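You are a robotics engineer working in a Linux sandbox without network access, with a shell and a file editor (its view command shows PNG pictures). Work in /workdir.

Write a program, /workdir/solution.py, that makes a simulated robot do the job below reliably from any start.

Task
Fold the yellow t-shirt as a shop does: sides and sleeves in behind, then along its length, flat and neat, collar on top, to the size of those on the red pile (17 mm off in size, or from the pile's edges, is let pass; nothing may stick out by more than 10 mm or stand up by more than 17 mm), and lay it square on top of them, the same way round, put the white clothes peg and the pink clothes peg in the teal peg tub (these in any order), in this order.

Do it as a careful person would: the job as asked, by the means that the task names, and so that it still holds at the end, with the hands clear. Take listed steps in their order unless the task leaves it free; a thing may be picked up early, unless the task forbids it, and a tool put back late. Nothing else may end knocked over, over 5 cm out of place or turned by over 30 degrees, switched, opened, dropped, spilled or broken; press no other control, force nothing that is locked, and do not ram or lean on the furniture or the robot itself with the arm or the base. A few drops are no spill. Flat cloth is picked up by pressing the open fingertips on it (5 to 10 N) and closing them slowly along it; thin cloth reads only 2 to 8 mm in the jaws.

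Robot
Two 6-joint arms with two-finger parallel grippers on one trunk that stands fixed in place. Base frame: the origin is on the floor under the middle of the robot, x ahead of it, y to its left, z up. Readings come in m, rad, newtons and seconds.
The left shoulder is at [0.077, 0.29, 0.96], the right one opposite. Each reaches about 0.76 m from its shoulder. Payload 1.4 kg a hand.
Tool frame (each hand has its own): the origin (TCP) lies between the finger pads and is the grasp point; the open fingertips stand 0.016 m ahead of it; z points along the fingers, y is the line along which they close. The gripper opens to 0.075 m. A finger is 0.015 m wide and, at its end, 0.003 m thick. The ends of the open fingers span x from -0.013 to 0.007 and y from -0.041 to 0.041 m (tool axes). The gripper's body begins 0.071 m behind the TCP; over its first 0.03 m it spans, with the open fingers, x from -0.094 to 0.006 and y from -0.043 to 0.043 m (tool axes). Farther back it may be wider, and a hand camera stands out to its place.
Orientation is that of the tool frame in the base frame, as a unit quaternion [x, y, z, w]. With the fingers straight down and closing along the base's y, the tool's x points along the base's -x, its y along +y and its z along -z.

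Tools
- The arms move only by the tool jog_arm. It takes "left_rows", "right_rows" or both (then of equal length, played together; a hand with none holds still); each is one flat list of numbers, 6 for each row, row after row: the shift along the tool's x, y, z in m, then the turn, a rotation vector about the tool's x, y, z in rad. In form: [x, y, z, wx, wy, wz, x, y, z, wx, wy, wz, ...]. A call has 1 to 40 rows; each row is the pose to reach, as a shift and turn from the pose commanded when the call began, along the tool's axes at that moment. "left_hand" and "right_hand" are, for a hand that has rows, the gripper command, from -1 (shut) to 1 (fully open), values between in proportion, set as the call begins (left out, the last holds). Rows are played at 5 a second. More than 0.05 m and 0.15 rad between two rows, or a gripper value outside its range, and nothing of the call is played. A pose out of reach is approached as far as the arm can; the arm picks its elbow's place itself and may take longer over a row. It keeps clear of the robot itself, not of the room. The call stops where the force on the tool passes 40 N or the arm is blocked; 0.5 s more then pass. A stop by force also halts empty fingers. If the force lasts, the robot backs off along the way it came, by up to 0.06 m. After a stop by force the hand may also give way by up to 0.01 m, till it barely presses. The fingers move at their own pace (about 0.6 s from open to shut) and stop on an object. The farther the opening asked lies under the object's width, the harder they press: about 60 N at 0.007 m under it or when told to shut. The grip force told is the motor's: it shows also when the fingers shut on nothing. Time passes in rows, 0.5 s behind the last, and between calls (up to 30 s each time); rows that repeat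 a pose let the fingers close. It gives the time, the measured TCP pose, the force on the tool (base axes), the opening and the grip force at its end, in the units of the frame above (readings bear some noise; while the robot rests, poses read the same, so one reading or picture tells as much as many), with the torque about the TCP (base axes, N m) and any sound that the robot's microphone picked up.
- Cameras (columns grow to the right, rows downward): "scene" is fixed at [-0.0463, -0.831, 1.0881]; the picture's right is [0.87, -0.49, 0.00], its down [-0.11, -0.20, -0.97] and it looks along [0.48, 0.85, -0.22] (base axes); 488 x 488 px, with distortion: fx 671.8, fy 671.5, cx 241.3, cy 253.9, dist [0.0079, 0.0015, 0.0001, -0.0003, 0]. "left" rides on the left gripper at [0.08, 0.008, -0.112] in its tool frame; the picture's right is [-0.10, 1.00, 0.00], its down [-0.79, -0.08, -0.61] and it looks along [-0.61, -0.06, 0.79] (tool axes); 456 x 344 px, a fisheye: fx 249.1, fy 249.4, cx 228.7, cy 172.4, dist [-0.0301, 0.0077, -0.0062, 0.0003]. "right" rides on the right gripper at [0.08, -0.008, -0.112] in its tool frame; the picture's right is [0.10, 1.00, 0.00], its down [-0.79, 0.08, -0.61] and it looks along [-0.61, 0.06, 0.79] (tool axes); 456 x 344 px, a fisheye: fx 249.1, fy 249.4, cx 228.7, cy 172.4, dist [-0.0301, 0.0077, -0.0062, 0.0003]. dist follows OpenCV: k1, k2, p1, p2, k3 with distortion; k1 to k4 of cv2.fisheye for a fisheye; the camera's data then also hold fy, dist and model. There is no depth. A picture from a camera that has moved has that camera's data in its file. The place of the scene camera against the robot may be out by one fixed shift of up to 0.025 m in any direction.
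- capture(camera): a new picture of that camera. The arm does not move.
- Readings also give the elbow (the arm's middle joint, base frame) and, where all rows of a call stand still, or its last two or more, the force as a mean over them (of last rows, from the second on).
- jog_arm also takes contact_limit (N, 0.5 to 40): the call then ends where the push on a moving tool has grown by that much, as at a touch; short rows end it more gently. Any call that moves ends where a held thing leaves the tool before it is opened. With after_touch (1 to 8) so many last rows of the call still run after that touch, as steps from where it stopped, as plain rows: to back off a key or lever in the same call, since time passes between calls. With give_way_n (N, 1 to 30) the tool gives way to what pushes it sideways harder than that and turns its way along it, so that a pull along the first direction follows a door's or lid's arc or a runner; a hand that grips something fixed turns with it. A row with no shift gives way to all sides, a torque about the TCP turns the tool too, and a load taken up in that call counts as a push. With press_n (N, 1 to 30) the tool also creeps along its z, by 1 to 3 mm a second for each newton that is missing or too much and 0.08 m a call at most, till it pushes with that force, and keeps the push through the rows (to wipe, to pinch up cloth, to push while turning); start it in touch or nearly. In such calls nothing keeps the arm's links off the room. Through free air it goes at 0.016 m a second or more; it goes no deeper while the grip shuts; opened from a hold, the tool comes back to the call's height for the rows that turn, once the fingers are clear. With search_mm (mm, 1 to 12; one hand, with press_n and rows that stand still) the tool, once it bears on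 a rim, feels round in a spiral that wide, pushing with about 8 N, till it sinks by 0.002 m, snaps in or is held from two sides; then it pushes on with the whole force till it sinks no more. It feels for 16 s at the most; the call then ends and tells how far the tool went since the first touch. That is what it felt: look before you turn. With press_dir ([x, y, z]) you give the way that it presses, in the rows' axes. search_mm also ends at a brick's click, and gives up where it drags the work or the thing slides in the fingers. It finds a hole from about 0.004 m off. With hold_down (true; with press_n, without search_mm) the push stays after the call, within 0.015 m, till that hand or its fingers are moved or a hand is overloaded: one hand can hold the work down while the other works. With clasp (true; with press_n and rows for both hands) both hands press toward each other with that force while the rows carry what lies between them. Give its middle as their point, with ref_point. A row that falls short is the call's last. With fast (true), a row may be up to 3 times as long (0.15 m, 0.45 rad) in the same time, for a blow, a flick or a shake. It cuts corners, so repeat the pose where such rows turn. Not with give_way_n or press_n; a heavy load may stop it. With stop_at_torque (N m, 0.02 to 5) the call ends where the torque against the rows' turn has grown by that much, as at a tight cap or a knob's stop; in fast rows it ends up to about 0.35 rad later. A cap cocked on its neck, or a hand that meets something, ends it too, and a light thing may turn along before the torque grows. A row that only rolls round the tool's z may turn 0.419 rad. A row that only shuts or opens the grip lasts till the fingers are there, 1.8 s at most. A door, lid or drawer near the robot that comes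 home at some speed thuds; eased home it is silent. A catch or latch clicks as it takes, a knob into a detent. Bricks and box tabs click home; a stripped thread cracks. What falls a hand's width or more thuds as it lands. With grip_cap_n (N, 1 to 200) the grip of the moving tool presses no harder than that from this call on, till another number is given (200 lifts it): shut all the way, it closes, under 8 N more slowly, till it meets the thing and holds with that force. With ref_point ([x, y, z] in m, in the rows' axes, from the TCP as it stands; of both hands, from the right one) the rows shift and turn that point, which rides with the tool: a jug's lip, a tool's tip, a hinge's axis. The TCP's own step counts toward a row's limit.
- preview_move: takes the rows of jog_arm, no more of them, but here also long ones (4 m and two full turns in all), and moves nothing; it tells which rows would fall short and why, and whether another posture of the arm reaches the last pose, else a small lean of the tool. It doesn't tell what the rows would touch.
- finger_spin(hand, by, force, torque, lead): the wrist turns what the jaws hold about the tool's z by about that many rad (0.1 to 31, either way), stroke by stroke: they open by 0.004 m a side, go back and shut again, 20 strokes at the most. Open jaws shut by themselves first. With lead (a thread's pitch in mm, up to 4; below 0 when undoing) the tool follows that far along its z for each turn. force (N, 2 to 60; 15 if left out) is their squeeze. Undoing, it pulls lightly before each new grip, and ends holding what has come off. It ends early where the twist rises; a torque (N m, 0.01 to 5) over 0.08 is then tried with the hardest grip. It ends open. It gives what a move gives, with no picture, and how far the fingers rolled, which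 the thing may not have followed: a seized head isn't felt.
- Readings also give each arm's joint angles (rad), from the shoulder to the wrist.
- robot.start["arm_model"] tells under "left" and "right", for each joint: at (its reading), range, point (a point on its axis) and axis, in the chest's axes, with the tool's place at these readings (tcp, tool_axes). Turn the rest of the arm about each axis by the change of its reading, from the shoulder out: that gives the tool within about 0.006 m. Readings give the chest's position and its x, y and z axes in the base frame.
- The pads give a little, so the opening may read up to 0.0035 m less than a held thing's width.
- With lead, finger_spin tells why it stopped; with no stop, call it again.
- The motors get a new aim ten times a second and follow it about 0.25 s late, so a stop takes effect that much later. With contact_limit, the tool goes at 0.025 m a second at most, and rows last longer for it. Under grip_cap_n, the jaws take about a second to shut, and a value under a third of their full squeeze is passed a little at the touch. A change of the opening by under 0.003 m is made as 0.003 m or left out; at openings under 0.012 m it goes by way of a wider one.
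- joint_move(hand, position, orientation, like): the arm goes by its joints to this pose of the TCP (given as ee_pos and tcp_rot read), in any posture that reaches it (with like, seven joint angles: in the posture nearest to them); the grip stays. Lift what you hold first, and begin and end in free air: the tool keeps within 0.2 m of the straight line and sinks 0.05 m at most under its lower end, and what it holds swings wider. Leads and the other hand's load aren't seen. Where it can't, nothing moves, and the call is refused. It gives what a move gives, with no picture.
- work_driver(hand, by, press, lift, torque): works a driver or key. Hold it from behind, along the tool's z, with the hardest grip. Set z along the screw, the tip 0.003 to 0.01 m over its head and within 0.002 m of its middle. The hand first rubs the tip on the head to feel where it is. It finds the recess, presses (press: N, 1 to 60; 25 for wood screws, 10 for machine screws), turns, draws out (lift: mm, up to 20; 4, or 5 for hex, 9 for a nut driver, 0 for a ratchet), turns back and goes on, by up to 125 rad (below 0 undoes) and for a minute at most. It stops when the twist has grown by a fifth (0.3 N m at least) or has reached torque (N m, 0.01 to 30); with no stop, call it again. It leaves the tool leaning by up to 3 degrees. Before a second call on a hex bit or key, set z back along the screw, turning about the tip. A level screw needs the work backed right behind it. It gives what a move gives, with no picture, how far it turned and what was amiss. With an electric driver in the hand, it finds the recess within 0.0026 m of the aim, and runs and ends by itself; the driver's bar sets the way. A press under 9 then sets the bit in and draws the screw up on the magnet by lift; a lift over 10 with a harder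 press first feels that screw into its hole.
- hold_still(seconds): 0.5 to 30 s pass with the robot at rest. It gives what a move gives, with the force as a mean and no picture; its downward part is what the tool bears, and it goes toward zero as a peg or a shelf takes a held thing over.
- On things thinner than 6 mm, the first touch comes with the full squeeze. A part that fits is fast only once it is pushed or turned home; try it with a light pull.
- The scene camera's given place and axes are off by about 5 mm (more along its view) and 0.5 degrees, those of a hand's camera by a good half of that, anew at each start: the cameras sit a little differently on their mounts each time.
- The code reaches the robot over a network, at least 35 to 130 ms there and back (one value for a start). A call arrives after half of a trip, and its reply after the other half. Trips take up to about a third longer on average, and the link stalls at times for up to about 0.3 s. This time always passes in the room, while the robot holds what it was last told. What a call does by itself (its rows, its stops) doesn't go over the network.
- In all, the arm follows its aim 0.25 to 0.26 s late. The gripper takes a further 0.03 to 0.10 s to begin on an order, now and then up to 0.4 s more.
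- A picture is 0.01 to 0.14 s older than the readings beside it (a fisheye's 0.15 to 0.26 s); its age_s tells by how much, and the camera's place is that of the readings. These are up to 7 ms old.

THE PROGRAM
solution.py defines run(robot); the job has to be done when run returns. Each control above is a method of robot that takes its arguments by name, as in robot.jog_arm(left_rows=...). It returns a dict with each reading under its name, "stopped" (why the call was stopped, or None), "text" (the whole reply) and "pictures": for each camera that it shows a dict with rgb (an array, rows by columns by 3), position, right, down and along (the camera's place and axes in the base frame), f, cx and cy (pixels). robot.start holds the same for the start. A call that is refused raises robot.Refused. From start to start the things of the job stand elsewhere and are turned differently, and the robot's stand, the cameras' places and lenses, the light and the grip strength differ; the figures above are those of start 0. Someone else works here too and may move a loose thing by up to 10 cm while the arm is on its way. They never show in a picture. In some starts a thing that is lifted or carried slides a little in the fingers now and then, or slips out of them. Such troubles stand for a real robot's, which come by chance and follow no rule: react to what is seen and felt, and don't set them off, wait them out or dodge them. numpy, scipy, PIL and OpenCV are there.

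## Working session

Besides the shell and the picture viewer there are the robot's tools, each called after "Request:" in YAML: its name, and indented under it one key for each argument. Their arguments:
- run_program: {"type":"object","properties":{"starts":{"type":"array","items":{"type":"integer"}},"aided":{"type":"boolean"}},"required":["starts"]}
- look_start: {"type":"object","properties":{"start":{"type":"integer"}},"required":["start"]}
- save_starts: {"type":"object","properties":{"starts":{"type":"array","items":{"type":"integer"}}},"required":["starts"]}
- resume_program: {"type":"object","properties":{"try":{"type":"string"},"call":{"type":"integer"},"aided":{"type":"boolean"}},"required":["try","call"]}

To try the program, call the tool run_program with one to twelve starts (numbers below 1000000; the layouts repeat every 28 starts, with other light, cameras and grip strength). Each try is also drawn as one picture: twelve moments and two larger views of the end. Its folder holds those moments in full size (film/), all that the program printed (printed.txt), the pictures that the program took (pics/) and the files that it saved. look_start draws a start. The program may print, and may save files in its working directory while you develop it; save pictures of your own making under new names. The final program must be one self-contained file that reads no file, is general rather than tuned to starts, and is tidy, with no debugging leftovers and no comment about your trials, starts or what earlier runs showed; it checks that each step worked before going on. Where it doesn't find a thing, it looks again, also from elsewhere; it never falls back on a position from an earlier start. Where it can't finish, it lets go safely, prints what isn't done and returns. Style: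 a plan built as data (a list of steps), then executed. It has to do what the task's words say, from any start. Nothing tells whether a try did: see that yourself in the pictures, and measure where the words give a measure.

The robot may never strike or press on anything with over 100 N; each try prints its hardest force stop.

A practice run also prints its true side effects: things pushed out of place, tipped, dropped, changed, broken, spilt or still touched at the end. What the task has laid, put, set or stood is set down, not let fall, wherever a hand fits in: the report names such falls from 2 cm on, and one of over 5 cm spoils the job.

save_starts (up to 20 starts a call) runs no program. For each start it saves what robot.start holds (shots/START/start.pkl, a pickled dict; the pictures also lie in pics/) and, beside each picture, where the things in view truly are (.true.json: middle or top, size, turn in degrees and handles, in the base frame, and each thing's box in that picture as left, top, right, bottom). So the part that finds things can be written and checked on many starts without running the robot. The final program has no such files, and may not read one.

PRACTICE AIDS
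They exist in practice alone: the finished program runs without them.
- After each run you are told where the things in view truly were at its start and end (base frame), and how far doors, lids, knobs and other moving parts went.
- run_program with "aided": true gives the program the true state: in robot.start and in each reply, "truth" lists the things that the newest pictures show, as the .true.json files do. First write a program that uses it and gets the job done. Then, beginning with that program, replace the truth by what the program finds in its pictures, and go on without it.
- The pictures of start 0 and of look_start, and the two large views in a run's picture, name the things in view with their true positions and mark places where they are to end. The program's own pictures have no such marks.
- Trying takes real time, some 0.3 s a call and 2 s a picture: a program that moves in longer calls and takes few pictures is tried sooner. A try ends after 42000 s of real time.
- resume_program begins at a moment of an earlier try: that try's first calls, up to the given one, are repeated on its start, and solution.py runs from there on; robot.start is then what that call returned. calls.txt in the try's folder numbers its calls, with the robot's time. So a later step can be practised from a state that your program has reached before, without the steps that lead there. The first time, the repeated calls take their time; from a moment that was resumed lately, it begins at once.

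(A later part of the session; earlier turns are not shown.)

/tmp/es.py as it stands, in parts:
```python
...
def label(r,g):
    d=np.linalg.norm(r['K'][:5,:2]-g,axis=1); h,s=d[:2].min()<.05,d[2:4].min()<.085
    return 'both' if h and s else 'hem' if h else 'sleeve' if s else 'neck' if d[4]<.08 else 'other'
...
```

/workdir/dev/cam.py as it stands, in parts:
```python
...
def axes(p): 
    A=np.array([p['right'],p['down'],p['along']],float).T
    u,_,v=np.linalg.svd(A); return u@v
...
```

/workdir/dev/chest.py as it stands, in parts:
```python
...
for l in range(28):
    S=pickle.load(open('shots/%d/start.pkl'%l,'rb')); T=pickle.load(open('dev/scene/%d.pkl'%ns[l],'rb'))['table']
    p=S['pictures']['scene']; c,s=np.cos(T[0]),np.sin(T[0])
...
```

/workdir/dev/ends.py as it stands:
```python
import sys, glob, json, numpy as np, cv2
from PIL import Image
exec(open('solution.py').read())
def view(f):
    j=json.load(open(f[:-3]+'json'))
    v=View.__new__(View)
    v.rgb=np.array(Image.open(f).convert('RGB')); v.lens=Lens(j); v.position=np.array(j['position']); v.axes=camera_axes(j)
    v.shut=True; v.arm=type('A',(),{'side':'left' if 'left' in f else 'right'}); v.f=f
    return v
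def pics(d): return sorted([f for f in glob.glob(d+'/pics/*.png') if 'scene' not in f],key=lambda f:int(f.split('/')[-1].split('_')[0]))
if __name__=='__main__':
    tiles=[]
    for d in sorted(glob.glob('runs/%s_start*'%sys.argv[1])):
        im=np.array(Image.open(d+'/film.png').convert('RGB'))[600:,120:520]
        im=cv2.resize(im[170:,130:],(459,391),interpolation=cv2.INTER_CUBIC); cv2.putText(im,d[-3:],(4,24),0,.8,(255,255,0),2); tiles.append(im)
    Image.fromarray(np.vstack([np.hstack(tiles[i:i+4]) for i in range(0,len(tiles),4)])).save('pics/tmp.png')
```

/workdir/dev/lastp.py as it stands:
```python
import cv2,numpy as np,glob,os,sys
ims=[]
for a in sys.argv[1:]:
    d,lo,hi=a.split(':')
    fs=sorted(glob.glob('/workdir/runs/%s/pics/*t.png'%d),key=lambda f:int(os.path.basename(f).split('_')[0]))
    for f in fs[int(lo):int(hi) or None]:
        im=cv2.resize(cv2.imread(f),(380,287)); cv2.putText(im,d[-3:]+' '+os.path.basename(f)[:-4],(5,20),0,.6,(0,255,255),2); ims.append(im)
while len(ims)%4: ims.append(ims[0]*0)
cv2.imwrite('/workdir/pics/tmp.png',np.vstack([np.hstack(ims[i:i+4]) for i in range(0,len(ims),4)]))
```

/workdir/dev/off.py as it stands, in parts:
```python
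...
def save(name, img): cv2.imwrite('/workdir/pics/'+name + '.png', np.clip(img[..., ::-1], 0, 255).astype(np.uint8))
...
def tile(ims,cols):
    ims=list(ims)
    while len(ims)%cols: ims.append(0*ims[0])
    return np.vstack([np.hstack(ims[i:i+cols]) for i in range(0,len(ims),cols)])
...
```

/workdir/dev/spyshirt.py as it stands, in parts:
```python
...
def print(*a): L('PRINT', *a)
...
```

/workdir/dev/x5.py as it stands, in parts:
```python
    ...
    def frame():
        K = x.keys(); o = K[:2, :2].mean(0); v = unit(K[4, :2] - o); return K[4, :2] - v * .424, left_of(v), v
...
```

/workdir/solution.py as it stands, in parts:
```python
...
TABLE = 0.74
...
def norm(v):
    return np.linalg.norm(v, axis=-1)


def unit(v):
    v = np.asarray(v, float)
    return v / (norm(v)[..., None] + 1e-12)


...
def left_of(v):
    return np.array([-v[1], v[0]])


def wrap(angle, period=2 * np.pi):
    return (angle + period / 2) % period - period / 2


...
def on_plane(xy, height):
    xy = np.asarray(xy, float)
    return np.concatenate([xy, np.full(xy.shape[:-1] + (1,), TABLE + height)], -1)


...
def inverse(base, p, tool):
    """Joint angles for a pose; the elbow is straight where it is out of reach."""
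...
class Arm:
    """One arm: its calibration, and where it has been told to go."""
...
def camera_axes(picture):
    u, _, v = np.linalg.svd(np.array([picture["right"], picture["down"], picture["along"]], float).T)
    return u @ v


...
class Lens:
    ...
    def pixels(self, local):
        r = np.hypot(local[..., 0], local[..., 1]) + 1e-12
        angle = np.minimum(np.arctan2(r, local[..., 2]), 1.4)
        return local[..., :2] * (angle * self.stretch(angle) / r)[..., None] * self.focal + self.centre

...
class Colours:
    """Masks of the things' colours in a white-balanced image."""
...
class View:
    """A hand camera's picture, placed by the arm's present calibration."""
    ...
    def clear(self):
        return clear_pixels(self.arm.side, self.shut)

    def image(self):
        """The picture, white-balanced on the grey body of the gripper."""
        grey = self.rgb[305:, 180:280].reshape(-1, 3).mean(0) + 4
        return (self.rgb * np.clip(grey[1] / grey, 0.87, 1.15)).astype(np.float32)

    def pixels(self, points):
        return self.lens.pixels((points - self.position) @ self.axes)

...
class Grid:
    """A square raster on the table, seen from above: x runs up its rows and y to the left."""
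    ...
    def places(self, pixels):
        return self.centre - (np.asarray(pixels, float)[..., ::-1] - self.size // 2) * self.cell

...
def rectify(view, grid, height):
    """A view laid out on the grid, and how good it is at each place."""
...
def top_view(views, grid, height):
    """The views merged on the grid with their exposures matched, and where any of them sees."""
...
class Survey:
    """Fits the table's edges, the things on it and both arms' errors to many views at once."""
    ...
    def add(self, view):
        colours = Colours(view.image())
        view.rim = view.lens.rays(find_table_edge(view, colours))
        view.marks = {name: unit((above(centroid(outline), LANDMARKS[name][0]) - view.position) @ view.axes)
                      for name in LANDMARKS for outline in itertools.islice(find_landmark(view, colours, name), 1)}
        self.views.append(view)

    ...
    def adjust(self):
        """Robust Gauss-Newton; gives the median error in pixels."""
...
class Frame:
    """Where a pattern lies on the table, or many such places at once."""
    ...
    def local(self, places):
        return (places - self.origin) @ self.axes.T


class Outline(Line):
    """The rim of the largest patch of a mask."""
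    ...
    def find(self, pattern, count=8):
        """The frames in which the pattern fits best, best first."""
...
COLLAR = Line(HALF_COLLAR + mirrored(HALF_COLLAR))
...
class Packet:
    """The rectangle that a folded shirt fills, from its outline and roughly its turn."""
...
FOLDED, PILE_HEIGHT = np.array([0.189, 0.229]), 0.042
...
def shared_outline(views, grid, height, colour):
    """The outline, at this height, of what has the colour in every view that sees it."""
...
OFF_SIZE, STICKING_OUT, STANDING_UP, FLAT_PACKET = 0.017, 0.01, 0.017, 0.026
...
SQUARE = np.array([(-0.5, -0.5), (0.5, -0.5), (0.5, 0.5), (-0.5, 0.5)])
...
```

View /workdir/pics/tmp.png

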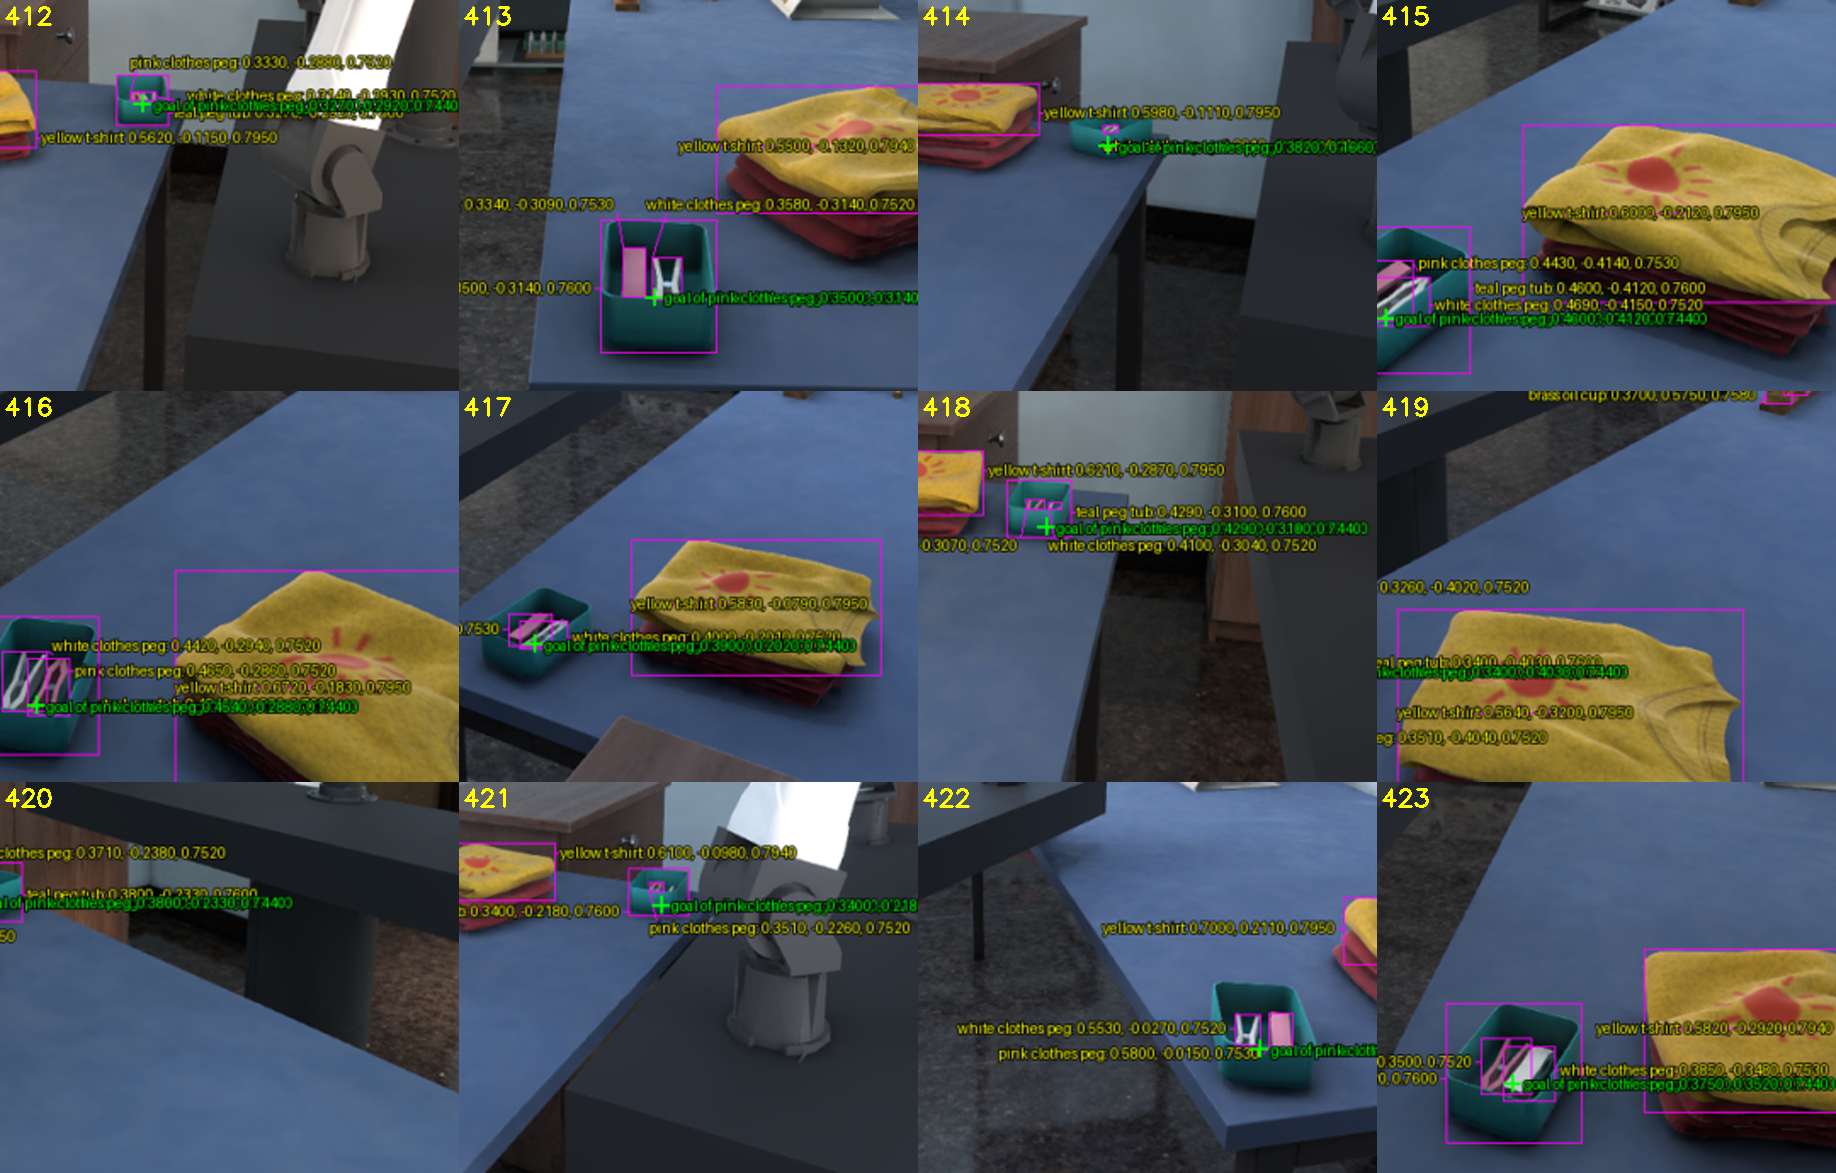

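```bash
cd /workdir && cmp solution.py runs/073_start412/solution.py && echo same && cat > dev/ends2.py <<'EOF'
import sys
src=open('dev/ends.py').read().split("if __name__")[0]; exec(src)
P={412:(.58,-.114,-61),413:(.566,-.133,-61),414:(.609,-.103,-98),415:(.618,-.213,-82),416:(.678,-.182,-100),417:(.592,-.079,-84),418:(.644,-.289,-78),419:(.577,-.311,-59),420:(.592,-.113,-83),421:(.62,-.1,-103),422:(.71,.215,-58),423:(.599,-.29,-81)}
tiles=[];sides=[]
for n,(x,y,t) in P.items():
    d='runs/073_start%d'%n; c=np.array([x,y]); t=np.radians(t); g=Grid(c,0.2,0.001); R=[];Y=[];S=None
    for f in pics(d):
        j=json.load(open(f[:-3]+'json'))
        if norm(np.array(j['position'][:2])-c)>0.42: continue
        v=view(f)
        if v.position[2]-TABLE<0.12 and abs(v.axes[2,2])<0.55: S=v
        if v.position[2]-TABLE<0.22: continue
        at=v.pixels(on_plane(Frame(c,t)(SQUARE*(FOLDED+.03)),0.055)).astype(int)
        if (at<0).any() or (at>=[456,344]).any() or not v.clear()[at[:,1],at[:,0]].all(): continue
        im,q=rectify(v,Grid(c,.05,.004),0.05); col=Colours(im)
        if (col.shirt|col.print|col.things['pile']).mean()<.9: continue
        if col.things['pile'].mean()>.9: R.append(v); Y=[]
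        elif col.shirt.mean()>.5: Y.append(v)
    def fit(v,h,red):
        im,q=rectify(v,g,h); col=Colours(im); m=col.things['pile'] if red else ndimage.binary_fill_holes(col.shirt|col.print)
        return Packet(Outline(ndimage.binary_opening(m&(q>0),iterations=2),g),t),im
    if not Y or not R: print(n,'no pair',len(R),len(Y)); continue
    dist,a,b=min(((norm(a.position-b.position)+.3*np.abs(a.axes-b.axes).max()+(a.arm.side!=b.arm.side),i,k) for i,a in enumerate(R) for k,b in enumerate(Y)))
    (r,_),(p,im)=fit(R[a],0.025,True),fit(Y[b],0.057,False)
    rim=r.frame.local(p.outline.points)
    print(n,'posediff %.2f'%dist,'pile',(r.size*1000).round(),'packet',(p.size*1000).round(),'bounds',(p.bounds*1000).round(),'edges',((np.r_[rim.max(0),-rim.min(0)]-np.tile(r.size/2,2))*1000).round(),'skew %.1f'%np.degrees(wrap(p.frame.turn-r.frame.turn)),'bulge %.0f'%(p.bulge*1000))
    im=np.uint8(im.clip(0,255)).copy()
    cv2.polylines(im,[g.pixels((r.frame if dist<.1 else p.frame)(SQUARE*FOLDED)).astype(np.int32)],True,(255,255,255) if dist<.1 else (0,255,255),1)
    cv2.putText(im,str(n),(4,24),0,.8,(255,255,0),2); tiles.append(im[30:370,30:370] if 0 else im)
    s=(S.rgb if S is not None else np.zeros((344,456,3),np.uint8)).copy(); cv2.putText(s,'%d %s'%(n,S.f.split('/')[-1] if S else ''),(4,24),0,.7,(255,255,0),2); sides.append(s)
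for name,T in (('tmp',tiles),('tmp2',sides)):
    while len(T)%4: T.append(T[0]*0)
    Image.fromarray(np.vstack([np.hstack(T[i:i+4]) for i in range(0,len(T),4)])).save('pics/%s.png'%name)
EOF
python3 dev/ends2.py
```

```text
same
412 no pair 8 0
413 no pair 4 0
414 no pair 21 0
415 no pair 16 0
416 posediff 0.16 pile [194. 250.] packet [200. 245.] bounds [206. 250.] edges [11. -3.  6.  1.] skew 1.9 bulge 6
417 no pair 7 0
418 no pair 13 0
419 no pair 5 0
420 no pair 11 0
421 no pair 8 0
422 no pair 9 0
423 posediff 1.49 pile [177. 217.] packet [228. 238.] bounds [245. 249.] edges [43. 33. 18.  4.] skew -4.9 bulge 13
```

View /workdir/pics/tmp.png

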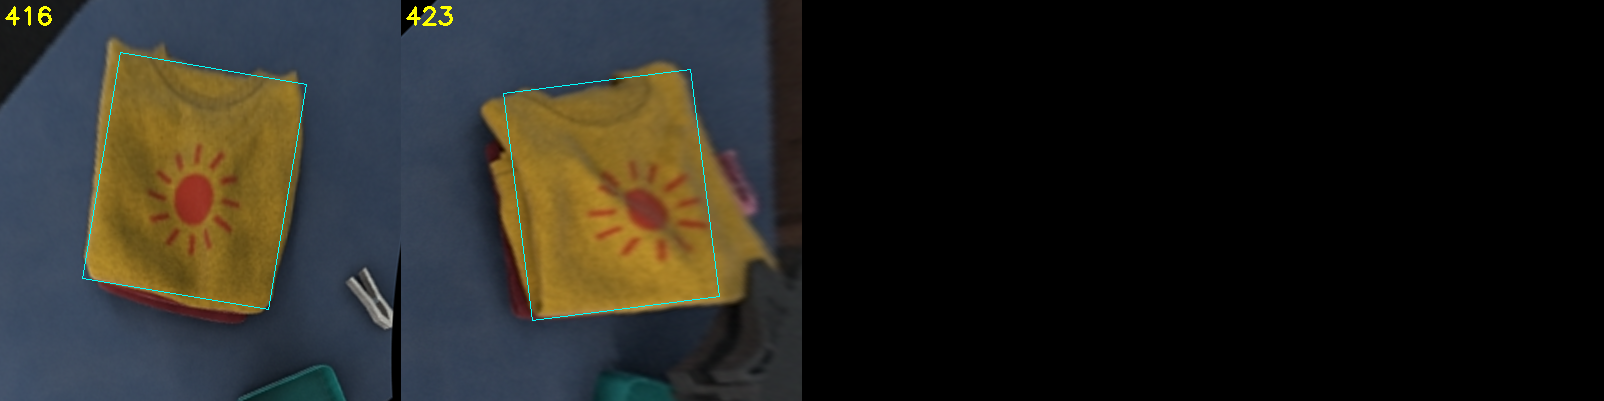

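```bash
cd /workdir && python3 dev/lastp.py 073_start412:-24:0; sed -n 60,133p src/i_sight.py; grep -n "def snap" -A14 src/c_motion.py; grep -n "def look_at" -A32 src/c_motion.py
```

```text
        points = frame.local(self.outline.points) * [side, 1]
        off = norm(points - (HALF_BODY, 0.0))
        index = np.where(off < 0.16, points @ (0.7, -1.0), -np.inf).argmax()
        return self.edge_grip(index, 0.8) if off[index] < 0.12 else None

    def open_side(self):
        """The frames that go with the hem's corner and the shoulder on the side x < 0; None unless it lies smooth."""
        yokes = [self.outline.refine(OPEN_SHOULDER, frame, 0.008)
                 for pattern in (OPEN_SHOULDER + SLEEVES[-1], OPEN_HALF) for frame in self.outline.find(pattern, 5)]
        yoke = max(yokes, key=lambda frame: self.shows(OPEN_SHOULDER, frame) + 2 * self.shows(WHOLE_SHIRT, frame))
        for hem in self.outline.find(CORNERS[-1], 16):
            in_line = abs(wrap(hem.turn - yoke.turn)) < 0.4 and norm(hem(-0.11, 0.25) - yoke(-0.11, 0.25)) < 0.05
            pleated = norm(hem(-HALF_BODY, 0.0) - yoke(-0.21, 0.343)) < 0.333
            if in_line and not pleated and min(self.shows(CORNERS[-1], hem), self.shows(OPEN_SHOULDER, yoke)) > 0.72:
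                return hem, yoke
        return None

    def line_grips(self, frames, lines):
        """Grips at the hem and at the shoulder of the open side, so far from the shirt's middle."""
        for frame, line, sign, depth in zip(frames, lines, (1, -1), (HEM_DEPTH, PINCH_DEPTH)):
            points = frame.local(self.outline.points)
            edge = (sign * points[abs(points[:, 0] + line) < 0.003, 1]).min()
            yield Grip(frame(-line, sign * (edge + depth)), frame.turn + sign * np.pi / 2, 0.3)

    def plainer_side(self, frame):
        return max(FLANKS, key=lambda side: self.shows(FLANKS[side], frame))

    def shows_shoulder(self, frame, side):
        return norm(self.outline.points - frame(side * 0.13, 0.398)).min() < 0.035

    def grip_far_from(self, place):
        return self.edge_grip(norm(self.outline.points - place).argmax(), 0.7, 0.03)

    def grip_beyond(self, *corners):
        """A grip at the tip that stands out farthest from this polygon."""
        depths = [cv2.pointPolygonTest(np.float32(corners), point, True) for point in self.outline.points]
        return self.edge_grip(np.argmin(depths), 0.7, 0.03)


class Eyes:
    """Looks for the shirt where it is expected, and farther afield till all of it is seen; views serve till a grasp."""

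    def __init__(self, rig, scene):
        self.rig, self.scene = rig, scene

    def sight(self, views, centre, height):
        grid = Grid(centre, 0.45, 0.0015)
        image, seen = top_view(views, grid, height)
        colours, on_table = Colours(image), self.scene.on_table(grid.all_places())
        mask = ndimage.binary_opening((colours.shirt | colours.print) & seen & on_table, iterations=2)
        return Sight(Outline(mask, grid), colours, seen) if mask.sum() * grid.cell**2 > 0.004 else None

    def look(self, height=0.005):
        centre, views = self.scene.shirt.mean(0), self.scene.shirt_views
        places = np.vstack([centre + (self.scene.shirt[k::1 + k] - centre) * share
                            for k, share in enumerate((1.0, 0.75, 0.5, 0.25))])
        for turn in range(5):
            size = norm(places - places.mean(0)).max()
            if turn or not views:
                views += self.rig.look_at(self.rig.by_distance(places.mean(0))[0], places, 1 + min(int(size / 0.11), 3))
            sight = self.sight(views, centre, height)
            if sight is None:
                places = self.scene.spots(0.07, [0.0]).origin
                continue
            outline, grid = sight.outline, sight.outline.grid
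            whole = np.r_[outline.points, grid.all_places()[::10, ::10][outline.mask[::10, ::10] > 0]]
            cut = whole[~grid.sample(ndimage.binary_erosion(sight.seen, iterations=5), whole)]
            if not len(cut):
                self.scene.shirt = outline.widened(0.03)[::10]
                return sight
            places, centre = disc(cut[len(cut) // 2], 0.1), outline.centre
        raise Trouble("the yellow shirt is not to be seen")


130:    def snap(self, arm):
131-        return View(arm, np.array(self.robot.capture(camera=arm.side)["pictures"][arm.side]["rgb"]))
132-
133-    def view_from(self, arm, q):
134-        self.swing({arm: q}, {arm: 0.0}, settle=2)
135-        if arm.width > 0.004:
136-            self.grip({arm: 0.0}, 2)
137-        return self.snap(arm)
138-
139-    @staticmethod
140-    def make_outlooks(arm):
141-        """Postures well above the table to look from, with the camera's place and axes in each."""
142-        postures = np.random.default_rng(1).uniform([-1.2, -0.5, 0.5, 0.3, -0.8, -1.8], [1.2, 1.3, 2.0, 1.48, 0.8, 1.8],
143-                                                    (7000, 6))
144-        kept = []
171:    def look_at(self, arm, places, count):
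172-        """`count` views that together show these places on the table best."""
173-        quality = self.free_outlooks(arm)[:, None] * self.outlook_quality(arm, on_plane(places, 0.0))
174-        chosen = []
175-        for _ in range(3 * count):
176-            chosen = chosen[1:] if len(chosen) == count else chosen
177-            had = quality[chosen].max(0) if chosen else 0.0
178-            chosen.append(np.log(np.maximum(quality, had) + 0.01 * quality + 0.05).sum(1).argmax())
179-        postures = sorted(self.outlooks[arm][0][chosen], key=lambda q: abs(q - arm.aim).max())
180-        return [self.view_from(arm, np.clip(q - arm.joint_error(q), JOINT_LOW, JOINT_HIGH)) for q in postures]
181-
182-    def look_round(self, arm, places, count):
183-        """Views of these places from `count` different sides, taken as they are asked for."""
184-        self.rest(arm.partner)
185-        postures, cameras, _ = self.outlooks[arm]
186-        merit = np.log(self.outlook_quality(arm, on_plane(places, 0.02)) + 0.05).sum(1)
187-        for _ in range(count):
188-            best = merit.argmax()
189-            merit[norm(cameras - cameras[best]) < 0.09] = -np.inf
190-            yield self.view_from(arm, np.clip(postures[best] - arm.joint_error(postures[best]), JOINT_LOW, JOINT_HIGH))
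191-
192-    def by_distance(self, place):
193-        return sorted(self.arms, key=lambda arm: (arm.holding, arm.distance(place)))
194-
195-
```

View /workdir/pics/tmp.png

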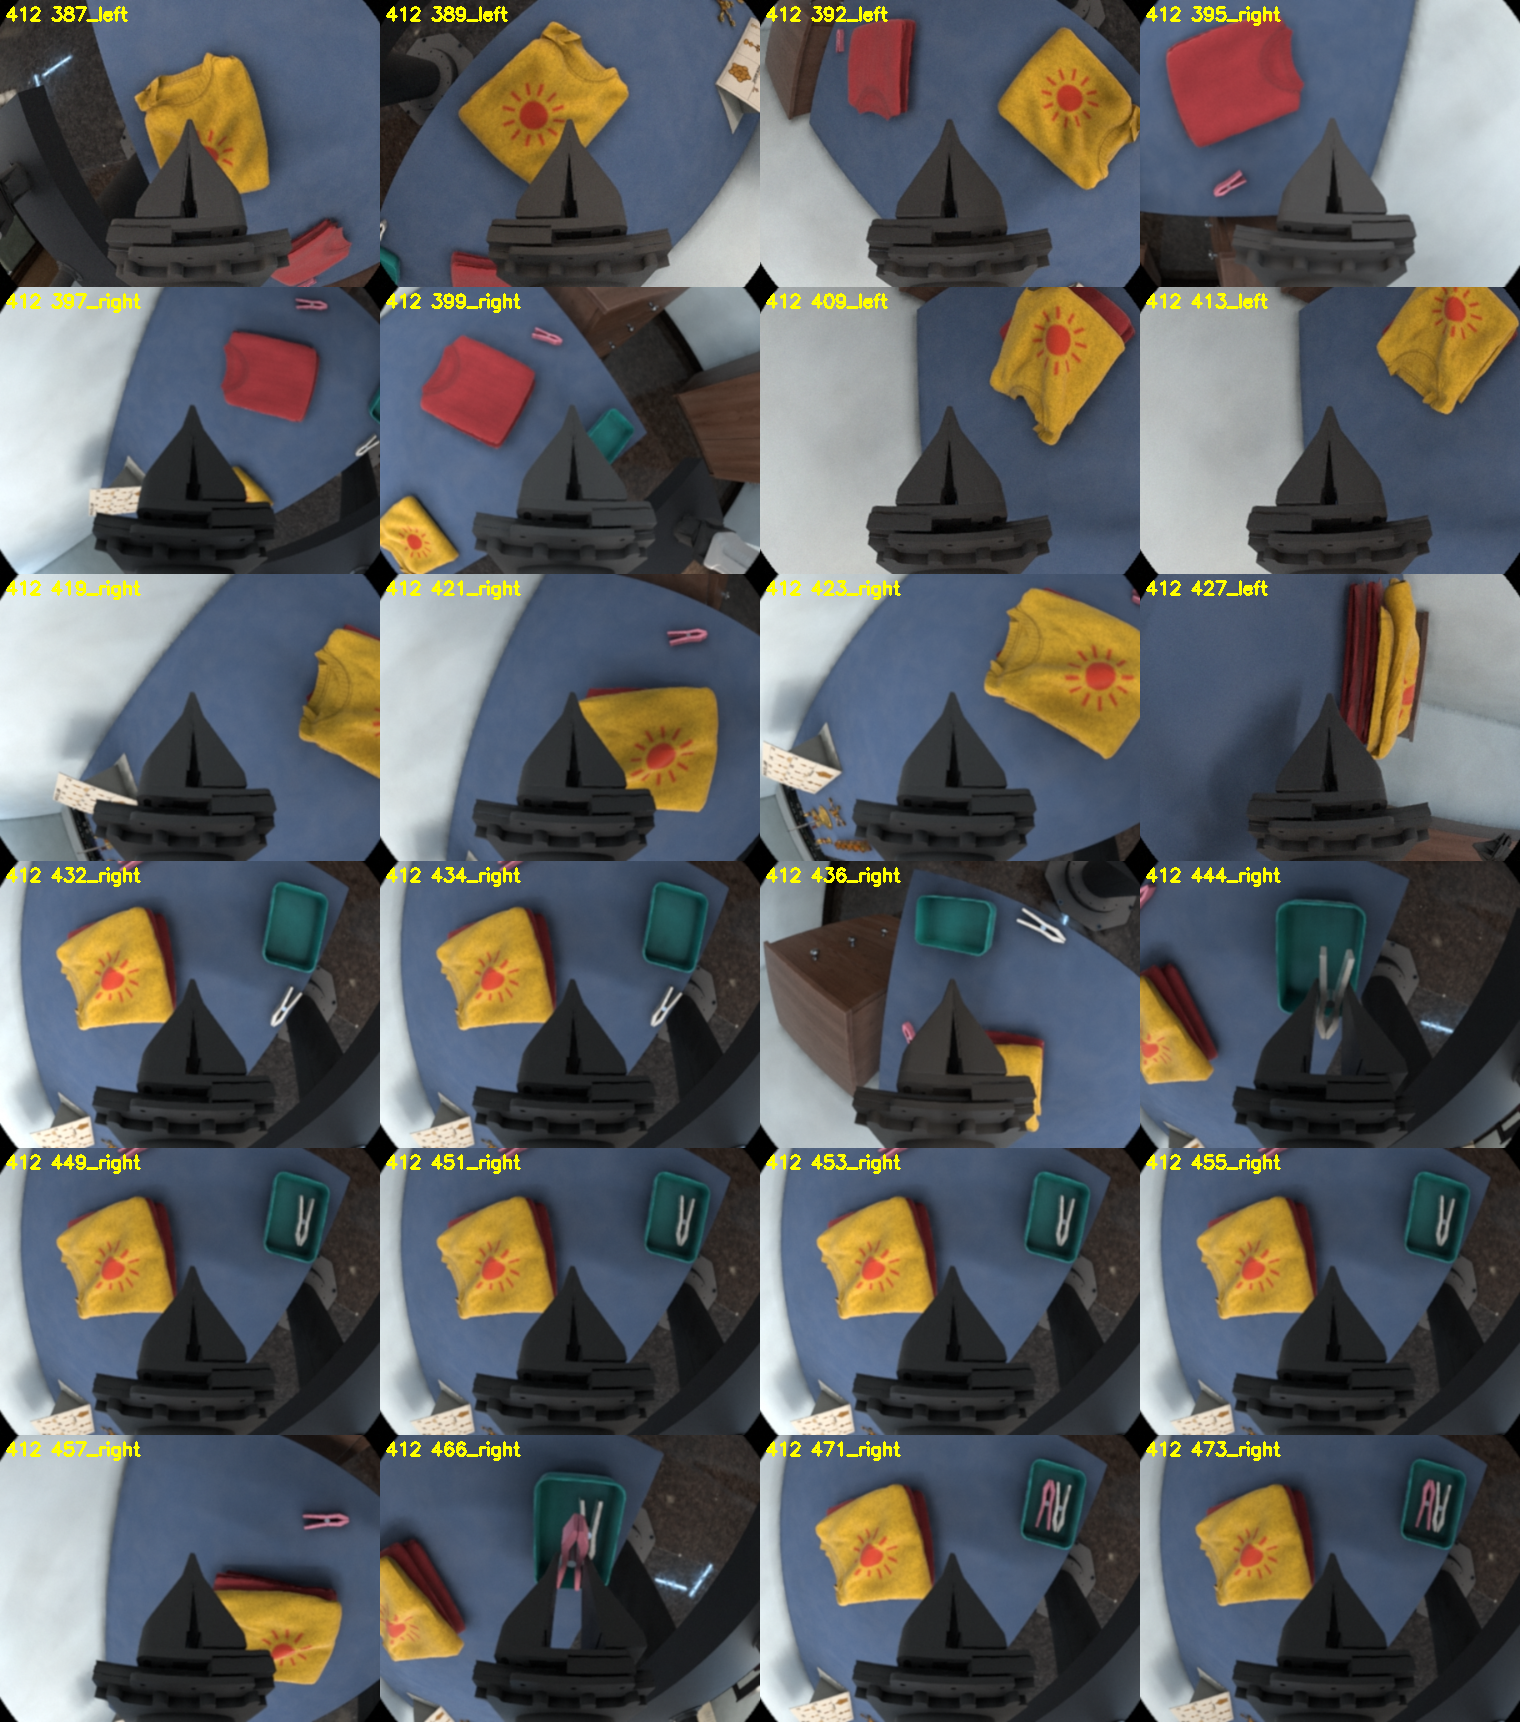

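```bash
cd /workdir && sed -n 110,186p src/d_survey.py; grep -n "^class Arm" -A75 src/a_geometry.py
```

```text
        joints = np.c_[np.cross(axes, view.position - points), axes]
        return np.vstack([joints, np.c_[tool.T, 0 * tool], np.c_[0 * tool, tool.T],
                          (joints * gravity_load(points, axes, tool)[:, None])[1:5],
                          joints * view.way[:, None], np.eye(6)[:3]]).T

    def adjust(self):
        """Robust Gauss-Newton; gives the median error in pixels."""
        self.guess()
        scene = np.r_[self.table, np.ravel(list(self.places.values()))]
        n, m, arms = len(scene), len(Arm.ERROR_SPREAD), self.rig.arms
        prior = np.r_[np.ones(n), np.tile(Arm.ERROR_SPREAD, 2)**-2.0]
        wobble = np.diag(np.repeat([0.0005, 0.001], 3)**-2.0)
        for scale in (30, 15, 8, 4, 2, 1.5, 1.5):
            hessian, slope = np.diag(prior), prior * np.r_[np.zeros(n), arms[0].error, arms[1].error]
            left_over = []
            for view in self.views:
                errors, weights, lines = self.misfit(view, np.zeros(6), scene)
                weights = weights / (1 + (errors / scale)**2)
                change = np.array([self.misfit(view, d[:6], scene + d[6:], lines)[0] - errors
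                                   for d in 1e-6 * np.eye(6 + n)]).T * 1e6 * weights[:, None]
                own = change[:, :6]
                jacobian = np.c_[change[:, 6:], own @ self.sensitivity(view)]
                reduced = jacobian - own @ np.linalg.solve(own.T @ own + wobble, own.T @ jacobian)
                index = np.r_[:n, n + m * arms.index(view.arm) + np.arange(m)]
                hessian[np.ix_(index, index)] += reduced.T @ jacobian
                slope[index] += reduced.T @ (errors * weights)
                left_over += list(abs(errors))
            step = -np.linalg.solve(hessian, slope)
            scene += step[:n]
            for arm, change in zip(arms, step[n:].reshape(2, m)):
                arm.error += change
            for view in self.views:
                view.place()
        self.table, self.places = scene[:5], dict(zip(self.places, scene[5:].reshape(-1, 2)))
        return np.median(left_over)

    def sweep(self, arm):
        for swing, roll in ((0.5, 0.0), (0.0, 1.0), (-0.3, -1.0), (-0.7, 0.0)):
            self.add(self.rig.view_from(arm, np.array([swing * arm.sign, 0.1, 1.2, 1.4, 0.0, roll])))
        self.rig.rest(arm)

    def circle(self, arm, count, seed):
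        """Views of the things from varied postures."""
        rig = self.rig
        quality = rig.outlook_quality(arm, on_plane(list(self.places.values()), 0.0))
        merit = np.minimum(quality, 0.3).sum(1) + np.random.default_rng(seed).uniform(0, 0.1, len(quality))
        postures = rig.outlooks[arm][0][np.argsort(-merit)[:len(merit) // 3]]
        chosen = [postures[0]]
        while len(chosen) < count:
            gaps = norm((postures[:, None] - chosen) * [1, 1.5, 1.5, 1, 1, 0.5]).min(1)
            chosen.append(postures[gaps.argmax()])
        while chosen:
            self.add(rig.view_from(arm, chosen.pop(int(abs(np.array(chosen) - arm.aim).max(1).argmin()))))
        rig.rest(arm)

    def run(self):
        for arm in self.rig.arms:
            self.rig.get_in_step(arm, arm.rest_joints())
        for arm in self.rig.arms:
            self.sweep(arm)
        if not any(view.marks for view in self.views):
            raise Trouble("nothing of the job is in sight")
        self.guess()
        for seed in range(3):
            for arm in self.rig.arms:
                self.circle(arm, 16, seed)
            self.fit = self.adjust()
            if self.fit < 0.8 and len(self.places) == len(LANDMARKS):
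                return
        raise Trouble("the table and the things on it could not be measured")

    def margin(self, places):
        """How far inside the table's edges these places are."""
        inward = heading(self.table[0])
        depth, along = places @ inward, places @ left_of(inward)
        return np.minimum(np.minimum(depth - self.table[1], self.table[3] - depth), along - self.table[2])

157:class Arm:
158-    """One arm: its calibration, and where it has been told to go."""
159-
160-    # joint offsets, camera shift, camera turn, sag, backlash, base shift
161-    ERROR_SPREAD = np.r_[[0.02] * 3, [0.05] * 3, [0.004] * 3, [0.006] * 3, [0.002] * 4, [0.002] * 6, [0.004] * 3]
162-
163-    def __init__(self, side, start):
164-        self.side = side
165-        self.sign = 1 if side == "left" else -1
166-        self.base = BASES[side]
167-        self.error = np.zeros(len(self.ERROR_SPREAD))
168-        self.way = np.zeros(6)
169-        self.jaw = JAW_OPEN
170-        self.in_step = self.holding = False
171-        self.partner = None
172-        self.update(start)
173-        self.aim = self.read.copy()
174-        self.command = self.read.copy()
175-        picture = start["pictures"][side]
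176-        p, tool = forward(self.base, self.read)
177-        self.lens = Lens(picture)
178-        self.mount = tool.T @ (np.array(picture["position"]) - p), tool.T @ camera_axes(picture)
179-
180-    def update(self, reply):
181-        j = reply[self.side + "_joint angles"]
182-        s = -self.sign
183-        self.read = np.array([s * j[0], j[1], j[3], j[4], s * (j[5] - np.pi / 2), s * j[6]])
184-        self.width = reply[self.side + "_grip_width"]
185-
186-    def joint_error(self, q):
187-        sag = np.r_[0, self.error[12:16], 0]
188-        return self.error[:6] + sag * gravity_load(*skeleton(self.base, q))
189-
190-    def pose_at(self, q, way=0.0):
191-        """The true pose that goes with the readings q."""
192-        return forward(self.base + self.error[22:25], q + self.joint_error(q) + self.error[16:22] * way)
193-
194-    def pose(self):
195-        return self.pose_at(self.read, self.way)
196-
197-    def aimed_pose(self):
198-        return self.pose_at(self.aim)
199-
200-    def joints_for(self, p, tool):
201-        q = inverse(self.base + self.error[22:25], p, tool)
202-        return q - self.joint_error(q)
203-
204-    def camera_at(self, q, way=0.0):
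205-        p, tool = self.pose_at(q, way)
206-        return p + tool @ (self.mount[0] + self.error[6:9]), tool @ rot_of(self.error[9:12]) @ self.mount[1]
207-
208-    def bearing(self, p):
209-        return angle_of((np.asarray(p)[..., :2] - self.base[:2]).T)
210-
211-    def distance(self, p):
212-        return norm(np.asarray(p)[..., :2] - self.base[:2])
213-
214-    def spare_reach(self, places, height):
215-        """Roughly how much farther the fingertips could go."""
216-        return 0.77 - np.hypot(self.distance(places) - SHOULDER, (TABLE + height - self.base[2]) * 1.1)
217-
218-    def spare_pinch(self, places, closing, twist):
219-        """The same with both fingertips on the table, closing within `twist` of a direction."""
220-        askew = abs(wrap(closing - self.bearing(places) - np.pi / 2, np.pi))
221-        return 0.52 + 0.13 * np.cos(np.maximum(askew - twist, 0)) - self.distance(places)
222-
223-    def within_reach(self, place, height):
224-        return place + unit(self.base[:2] - place) * max(0.015 - self.spare_reach(place, height), 0)
225-
226-    def rest_joints(self):
227-        return np.array([0.65 * self.sign, -0.3, 1.5, 1.4, 0.0, 0.0])
228-
229-
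```

Request:
save_starts:
  starts: [412,413,414,415,416,417,418,419,420,421,422,423]

```text
shots/412: start.pkl, pics/000_scene.true.json, pics/000_right.true.json, pics/000_left.true.json
shots/413: start.pkl, pics/000_scene.true.json, pics/000_right.true.json, pics/000_left.true.json
shots/414: start.pkl, pics/000_scene.true.json, pics/000_right.true.json, pics/000_left.true.json
shots/415: start.pkl, pics/000_scene.true.json, pics/000_right.true.json, pics/000_left.true.json
shots/416: start.pkl, pics/000_scene.true.json, pics/000_right.true.json, pics/000_left.true.json
shots/417: start.pkl, pics/000_scene.true.json, pics/000_right.true.json, pics/000_left.true.json
shots/418: start.pkl, pics/000_scene.true.json, pics/000_right.true.json, pics/000_left.true.json
shots/419: start.pkl, pics/000_scene.true.json, pics/000_right.true.json, pics/000_left.true.json
shots/420: start.pkl, pics/000_scene.true.json, pics/000_right.true.json, pics/000_left.true.json
shots/421: start.pkl, pics/000_scene.true.json, pics/000_right.true.json, pics/000_left.true.json
shots/422: start.pkl, pics/000_scene.true.json, pics/000_right.true.json, pics/000_left.true.json
shots/423: start.pkl, pics/000_scene.true.json, pics/000_right.true.json, pics/000_left.true.json
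```

```bash
cd /workdir && cat > dev/ends3.py <<'EOF'
# offline: recalibrate from a clean run's saved pictures, then measure the end state
import sys, glob, json, pickle
from PIL import Image
exec(open('solution.py').read())
run=sys.argv[1]
for n in map(int,sys.argv[2:]):
    d='runs/%s_start%d'%(run,n); S=pickle.load(open('shots/%d/start.pkl'%n,'rb'))
    arms={s:Arm(s,S) for s in ('left','right')}
    rig=type('R',(),{'arms':list(arms.values())})
    fs=sorted([f for f in glob.glob(d+'/pics/*.png') if '/000_' not in f],key=lambda f:int(f.split('/')[-1].split('_')[0]))
    def view(f):
        j=json.load(open(f[:-3]+'json')); a=arms['left' if 'left' in f else 'right']
        tool=camera_axes(j)@a.mount[1].T; q=inverse(a.base,np.array(j['position'])-tool@a.mount[0],tool)
        a.way=np.sign(q-a.read); a.read=q; a.width=0.0
        v=View(a,np.array(Image.open(f).convert('RGB'))); v.f=f; return v
    sv=Survey(rig)
    for f in fs[:40]: sv.add(view(f))
    fit=sv.adjust(); c=sv.places['pile']
    V=[view(f) for f in fs[-60:]]
    def kind(v):
        im,q=rectify(v,Grid(c,.06,.004),0.045); col=Colours(im)
        return 'r' if (q>0).all() and col.things['pile'].mean()>.95 else '-'
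    K=''.join(map(kind,V)); i=K.rfind('rrr'); R=V[i:i+3]
    low=[k for k in range(i+3,min(i+12,len(V))) if V[k].position[2]-TABLE<.13 and abs(V[k].axes[2,2])<.6]
    Y=V[i+5:low[0]] if low else V[i+5:i+7]
    o=shared_outline(R,Grid(c,.2,.001),.025,lambda col:col.things['pile']); col=o.find(COLLAR)[0]; pile=Frame(Packet(o,col.turn).frame.origin,col.turn)
    g=Grid(c,.19,.001); im,seen=top_view(Y,g,PILE_HEIGHT+.015); C=Colours(im)
    p=Packet(Outline(ndimage.binary_opening((C.shirt|C.print)&seen,iterations=2),g),pile.turn); rim=pile.local(p.outline.points)
    side=np.zeros((130,381,3),np.uint8); th=np.nan
    if low:
        v=V[low[0]]; hs=np.arange(0,.13,.001); pl=pile.origin+np.outer(np.arange(381)*.001-.19,left_of(unit(pile.origin-v.position[:2])))
        s=cv2.remap(v.image()*v.clear()[...,None],v.pixels(np.array([on_plane(pl,h) for h in hs])).astype(np.float32),None,cv2.INTER_CUBIC).clip(0)
        c2=Colours(s); lab=ndimage.label(ndimage.binary_opening(c2.shirt|c2.print,iterations=2))[0]
        th=hs[(lab==1+np.bincount(lab.ravel())[1:].argmax()).any(1)].max()+.0025-PILE_HEIGHT
        side=np.uint8(s.clip(0,255)).copy(); side[int(1000*(PILE_HEIGHT+FLAT_PACKET+STANDING_UP)),::2]=255; side=side[::-1]
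    print(n,'fit %.2f'%fit,'pile',pile.origin.round(3),round(np.degrees(pile.turn)),'size off',((p.size-FOLDED)*1000).round(),'bounds',((p.bounds-FOLDED)*1000).round(),'edges',((np.r_[rim.max(0),-rim.min(0)]-np.tile(FOLDED/2,2))*1000).round(),'skew %.1f'%np.degrees(wrap(p.frame.turn-pile.turn)),'bulge %.0f'%(p.bulge*1000),'thick %.0f'%(th*1000),len(Y),flush=True)
    im=np.uint8(im.clip(0,255)).copy(); cv2.polylines(im,[g.pixels(pile(SQUARE*FOLDED)).astype(np.int32)],True,(255,255,255),1); cv2.putText(im,str(n),(4,24),0,.8,(255,255,0),2)
    Image.fromarray(np.vstack([im,side])).save('/tmp/end%d.png'%n)
EOF
export OMP_NUM_THREADS=1 OPENBLAS_NUM_THREADS=1; (python3 dev/ends3.py 073 412 413 414 415 416 417 > /tmp/a.txt 2>&1 &  python3 dev/ends3.py 073 418 419 420 421 422 423 > /tmp/b.txt 2>&1; wait); cat /tmp/a.txt /tmp/b.txt | cut -c1-220
python3 -c "
from PIL import Image; import numpy as np
T=[np.array(Image.open('/tmp/end%d.png'%n)) for n in range(412,424)]
Image.fromarray(np.vstack([np.hstack(T[i:i+4]) for i in (0,4,8)])).save('pics/tmp.png')"
```

```text
412 fit 0.31 pile [ 0.576 -0.117] 299 size off [-15.  -2.] bounds [-7.  5.] edges [-7. -1.  9.  6.] skew 3.6 bulge 6 thick 38 3
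413 fit 0.40 pile [ 0.549 -0.131] 299 size off [-4.  1.] bounds [-0.  3.] edges [-5. -0.  4.  4.] skew -0.6 bulge 3 thick 34 3
414 fit 0.35 pile [ 0.6   -0.114] 272 size off [ 2. -2.] bounds [16.  4.] edges [16.  6.  0. -0.] skew -1.4 bulge 9 thick 38 3
415 fit 0.36 pile [ 0.612 -0.203] 279 size off [ -3. -17.] bounds [ 2. -8.] edges [-4. -7.  6.  0.] skew -1.0 bulge 4 thick 40 2
416 fit 0.43 pile [ 0.659 -0.185] 260 size off [-5. -9.] bounds [-2. -6.] edges [ 4. -3. -4. -3.] skew 0.7 bulge 3 thick 31 2
417 fit 0.41 pile [ 0.584 -0.083] 275 size off [-12.  -7.] bounds [-9. -4.] edges [-5. -5. -3.  1.] skew 0.1 bulge 3 thick 36 2
418 fit 0.43 pile [ 0.633 -0.297] 281 size off [-9. 10.] bounds [ 2. 13.] edges [-7. -3. 12. 15.] skew 2.3 bulge 7 thick 38 2
419 fit 0.36 pile [ 0.564 -0.311] 301 size off [-11.   3.] bounds [-3. 11.] edges [-3.  3.  0.  6.] skew 0.7 bulge 5 thick 36 2
420 fit 0.45 pile [ 0.59  -0.134] 283 size off [-8. -8.] bounds [-0. -4.] edges [ 1. -2. -3. -1.] skew -2.1 bulge 6 thick 33 2
421 fit 0.36 pile [ 0.615 -0.099] 253 size off [-11.  -2.] bounds [-3.  0.] edges [  8.   6. -11.  -5.] skew 0.9 bulge 7 thick 27 3
422 fit 0.48 pile [0.696 0.225] 314 size off [-2. -4.] bounds [11.  3.] edges [ 7.  3. -3.  8.] skew -4.5 bulge 8 thick 40 3
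423 fit 0.47 pile [ 0.606 -0.278] 280 size off [4. 8.] bounds [ 7. 15.] edges [1. 5. 9. 7.] skew 1.4 bulge 4 thick 38 2
```

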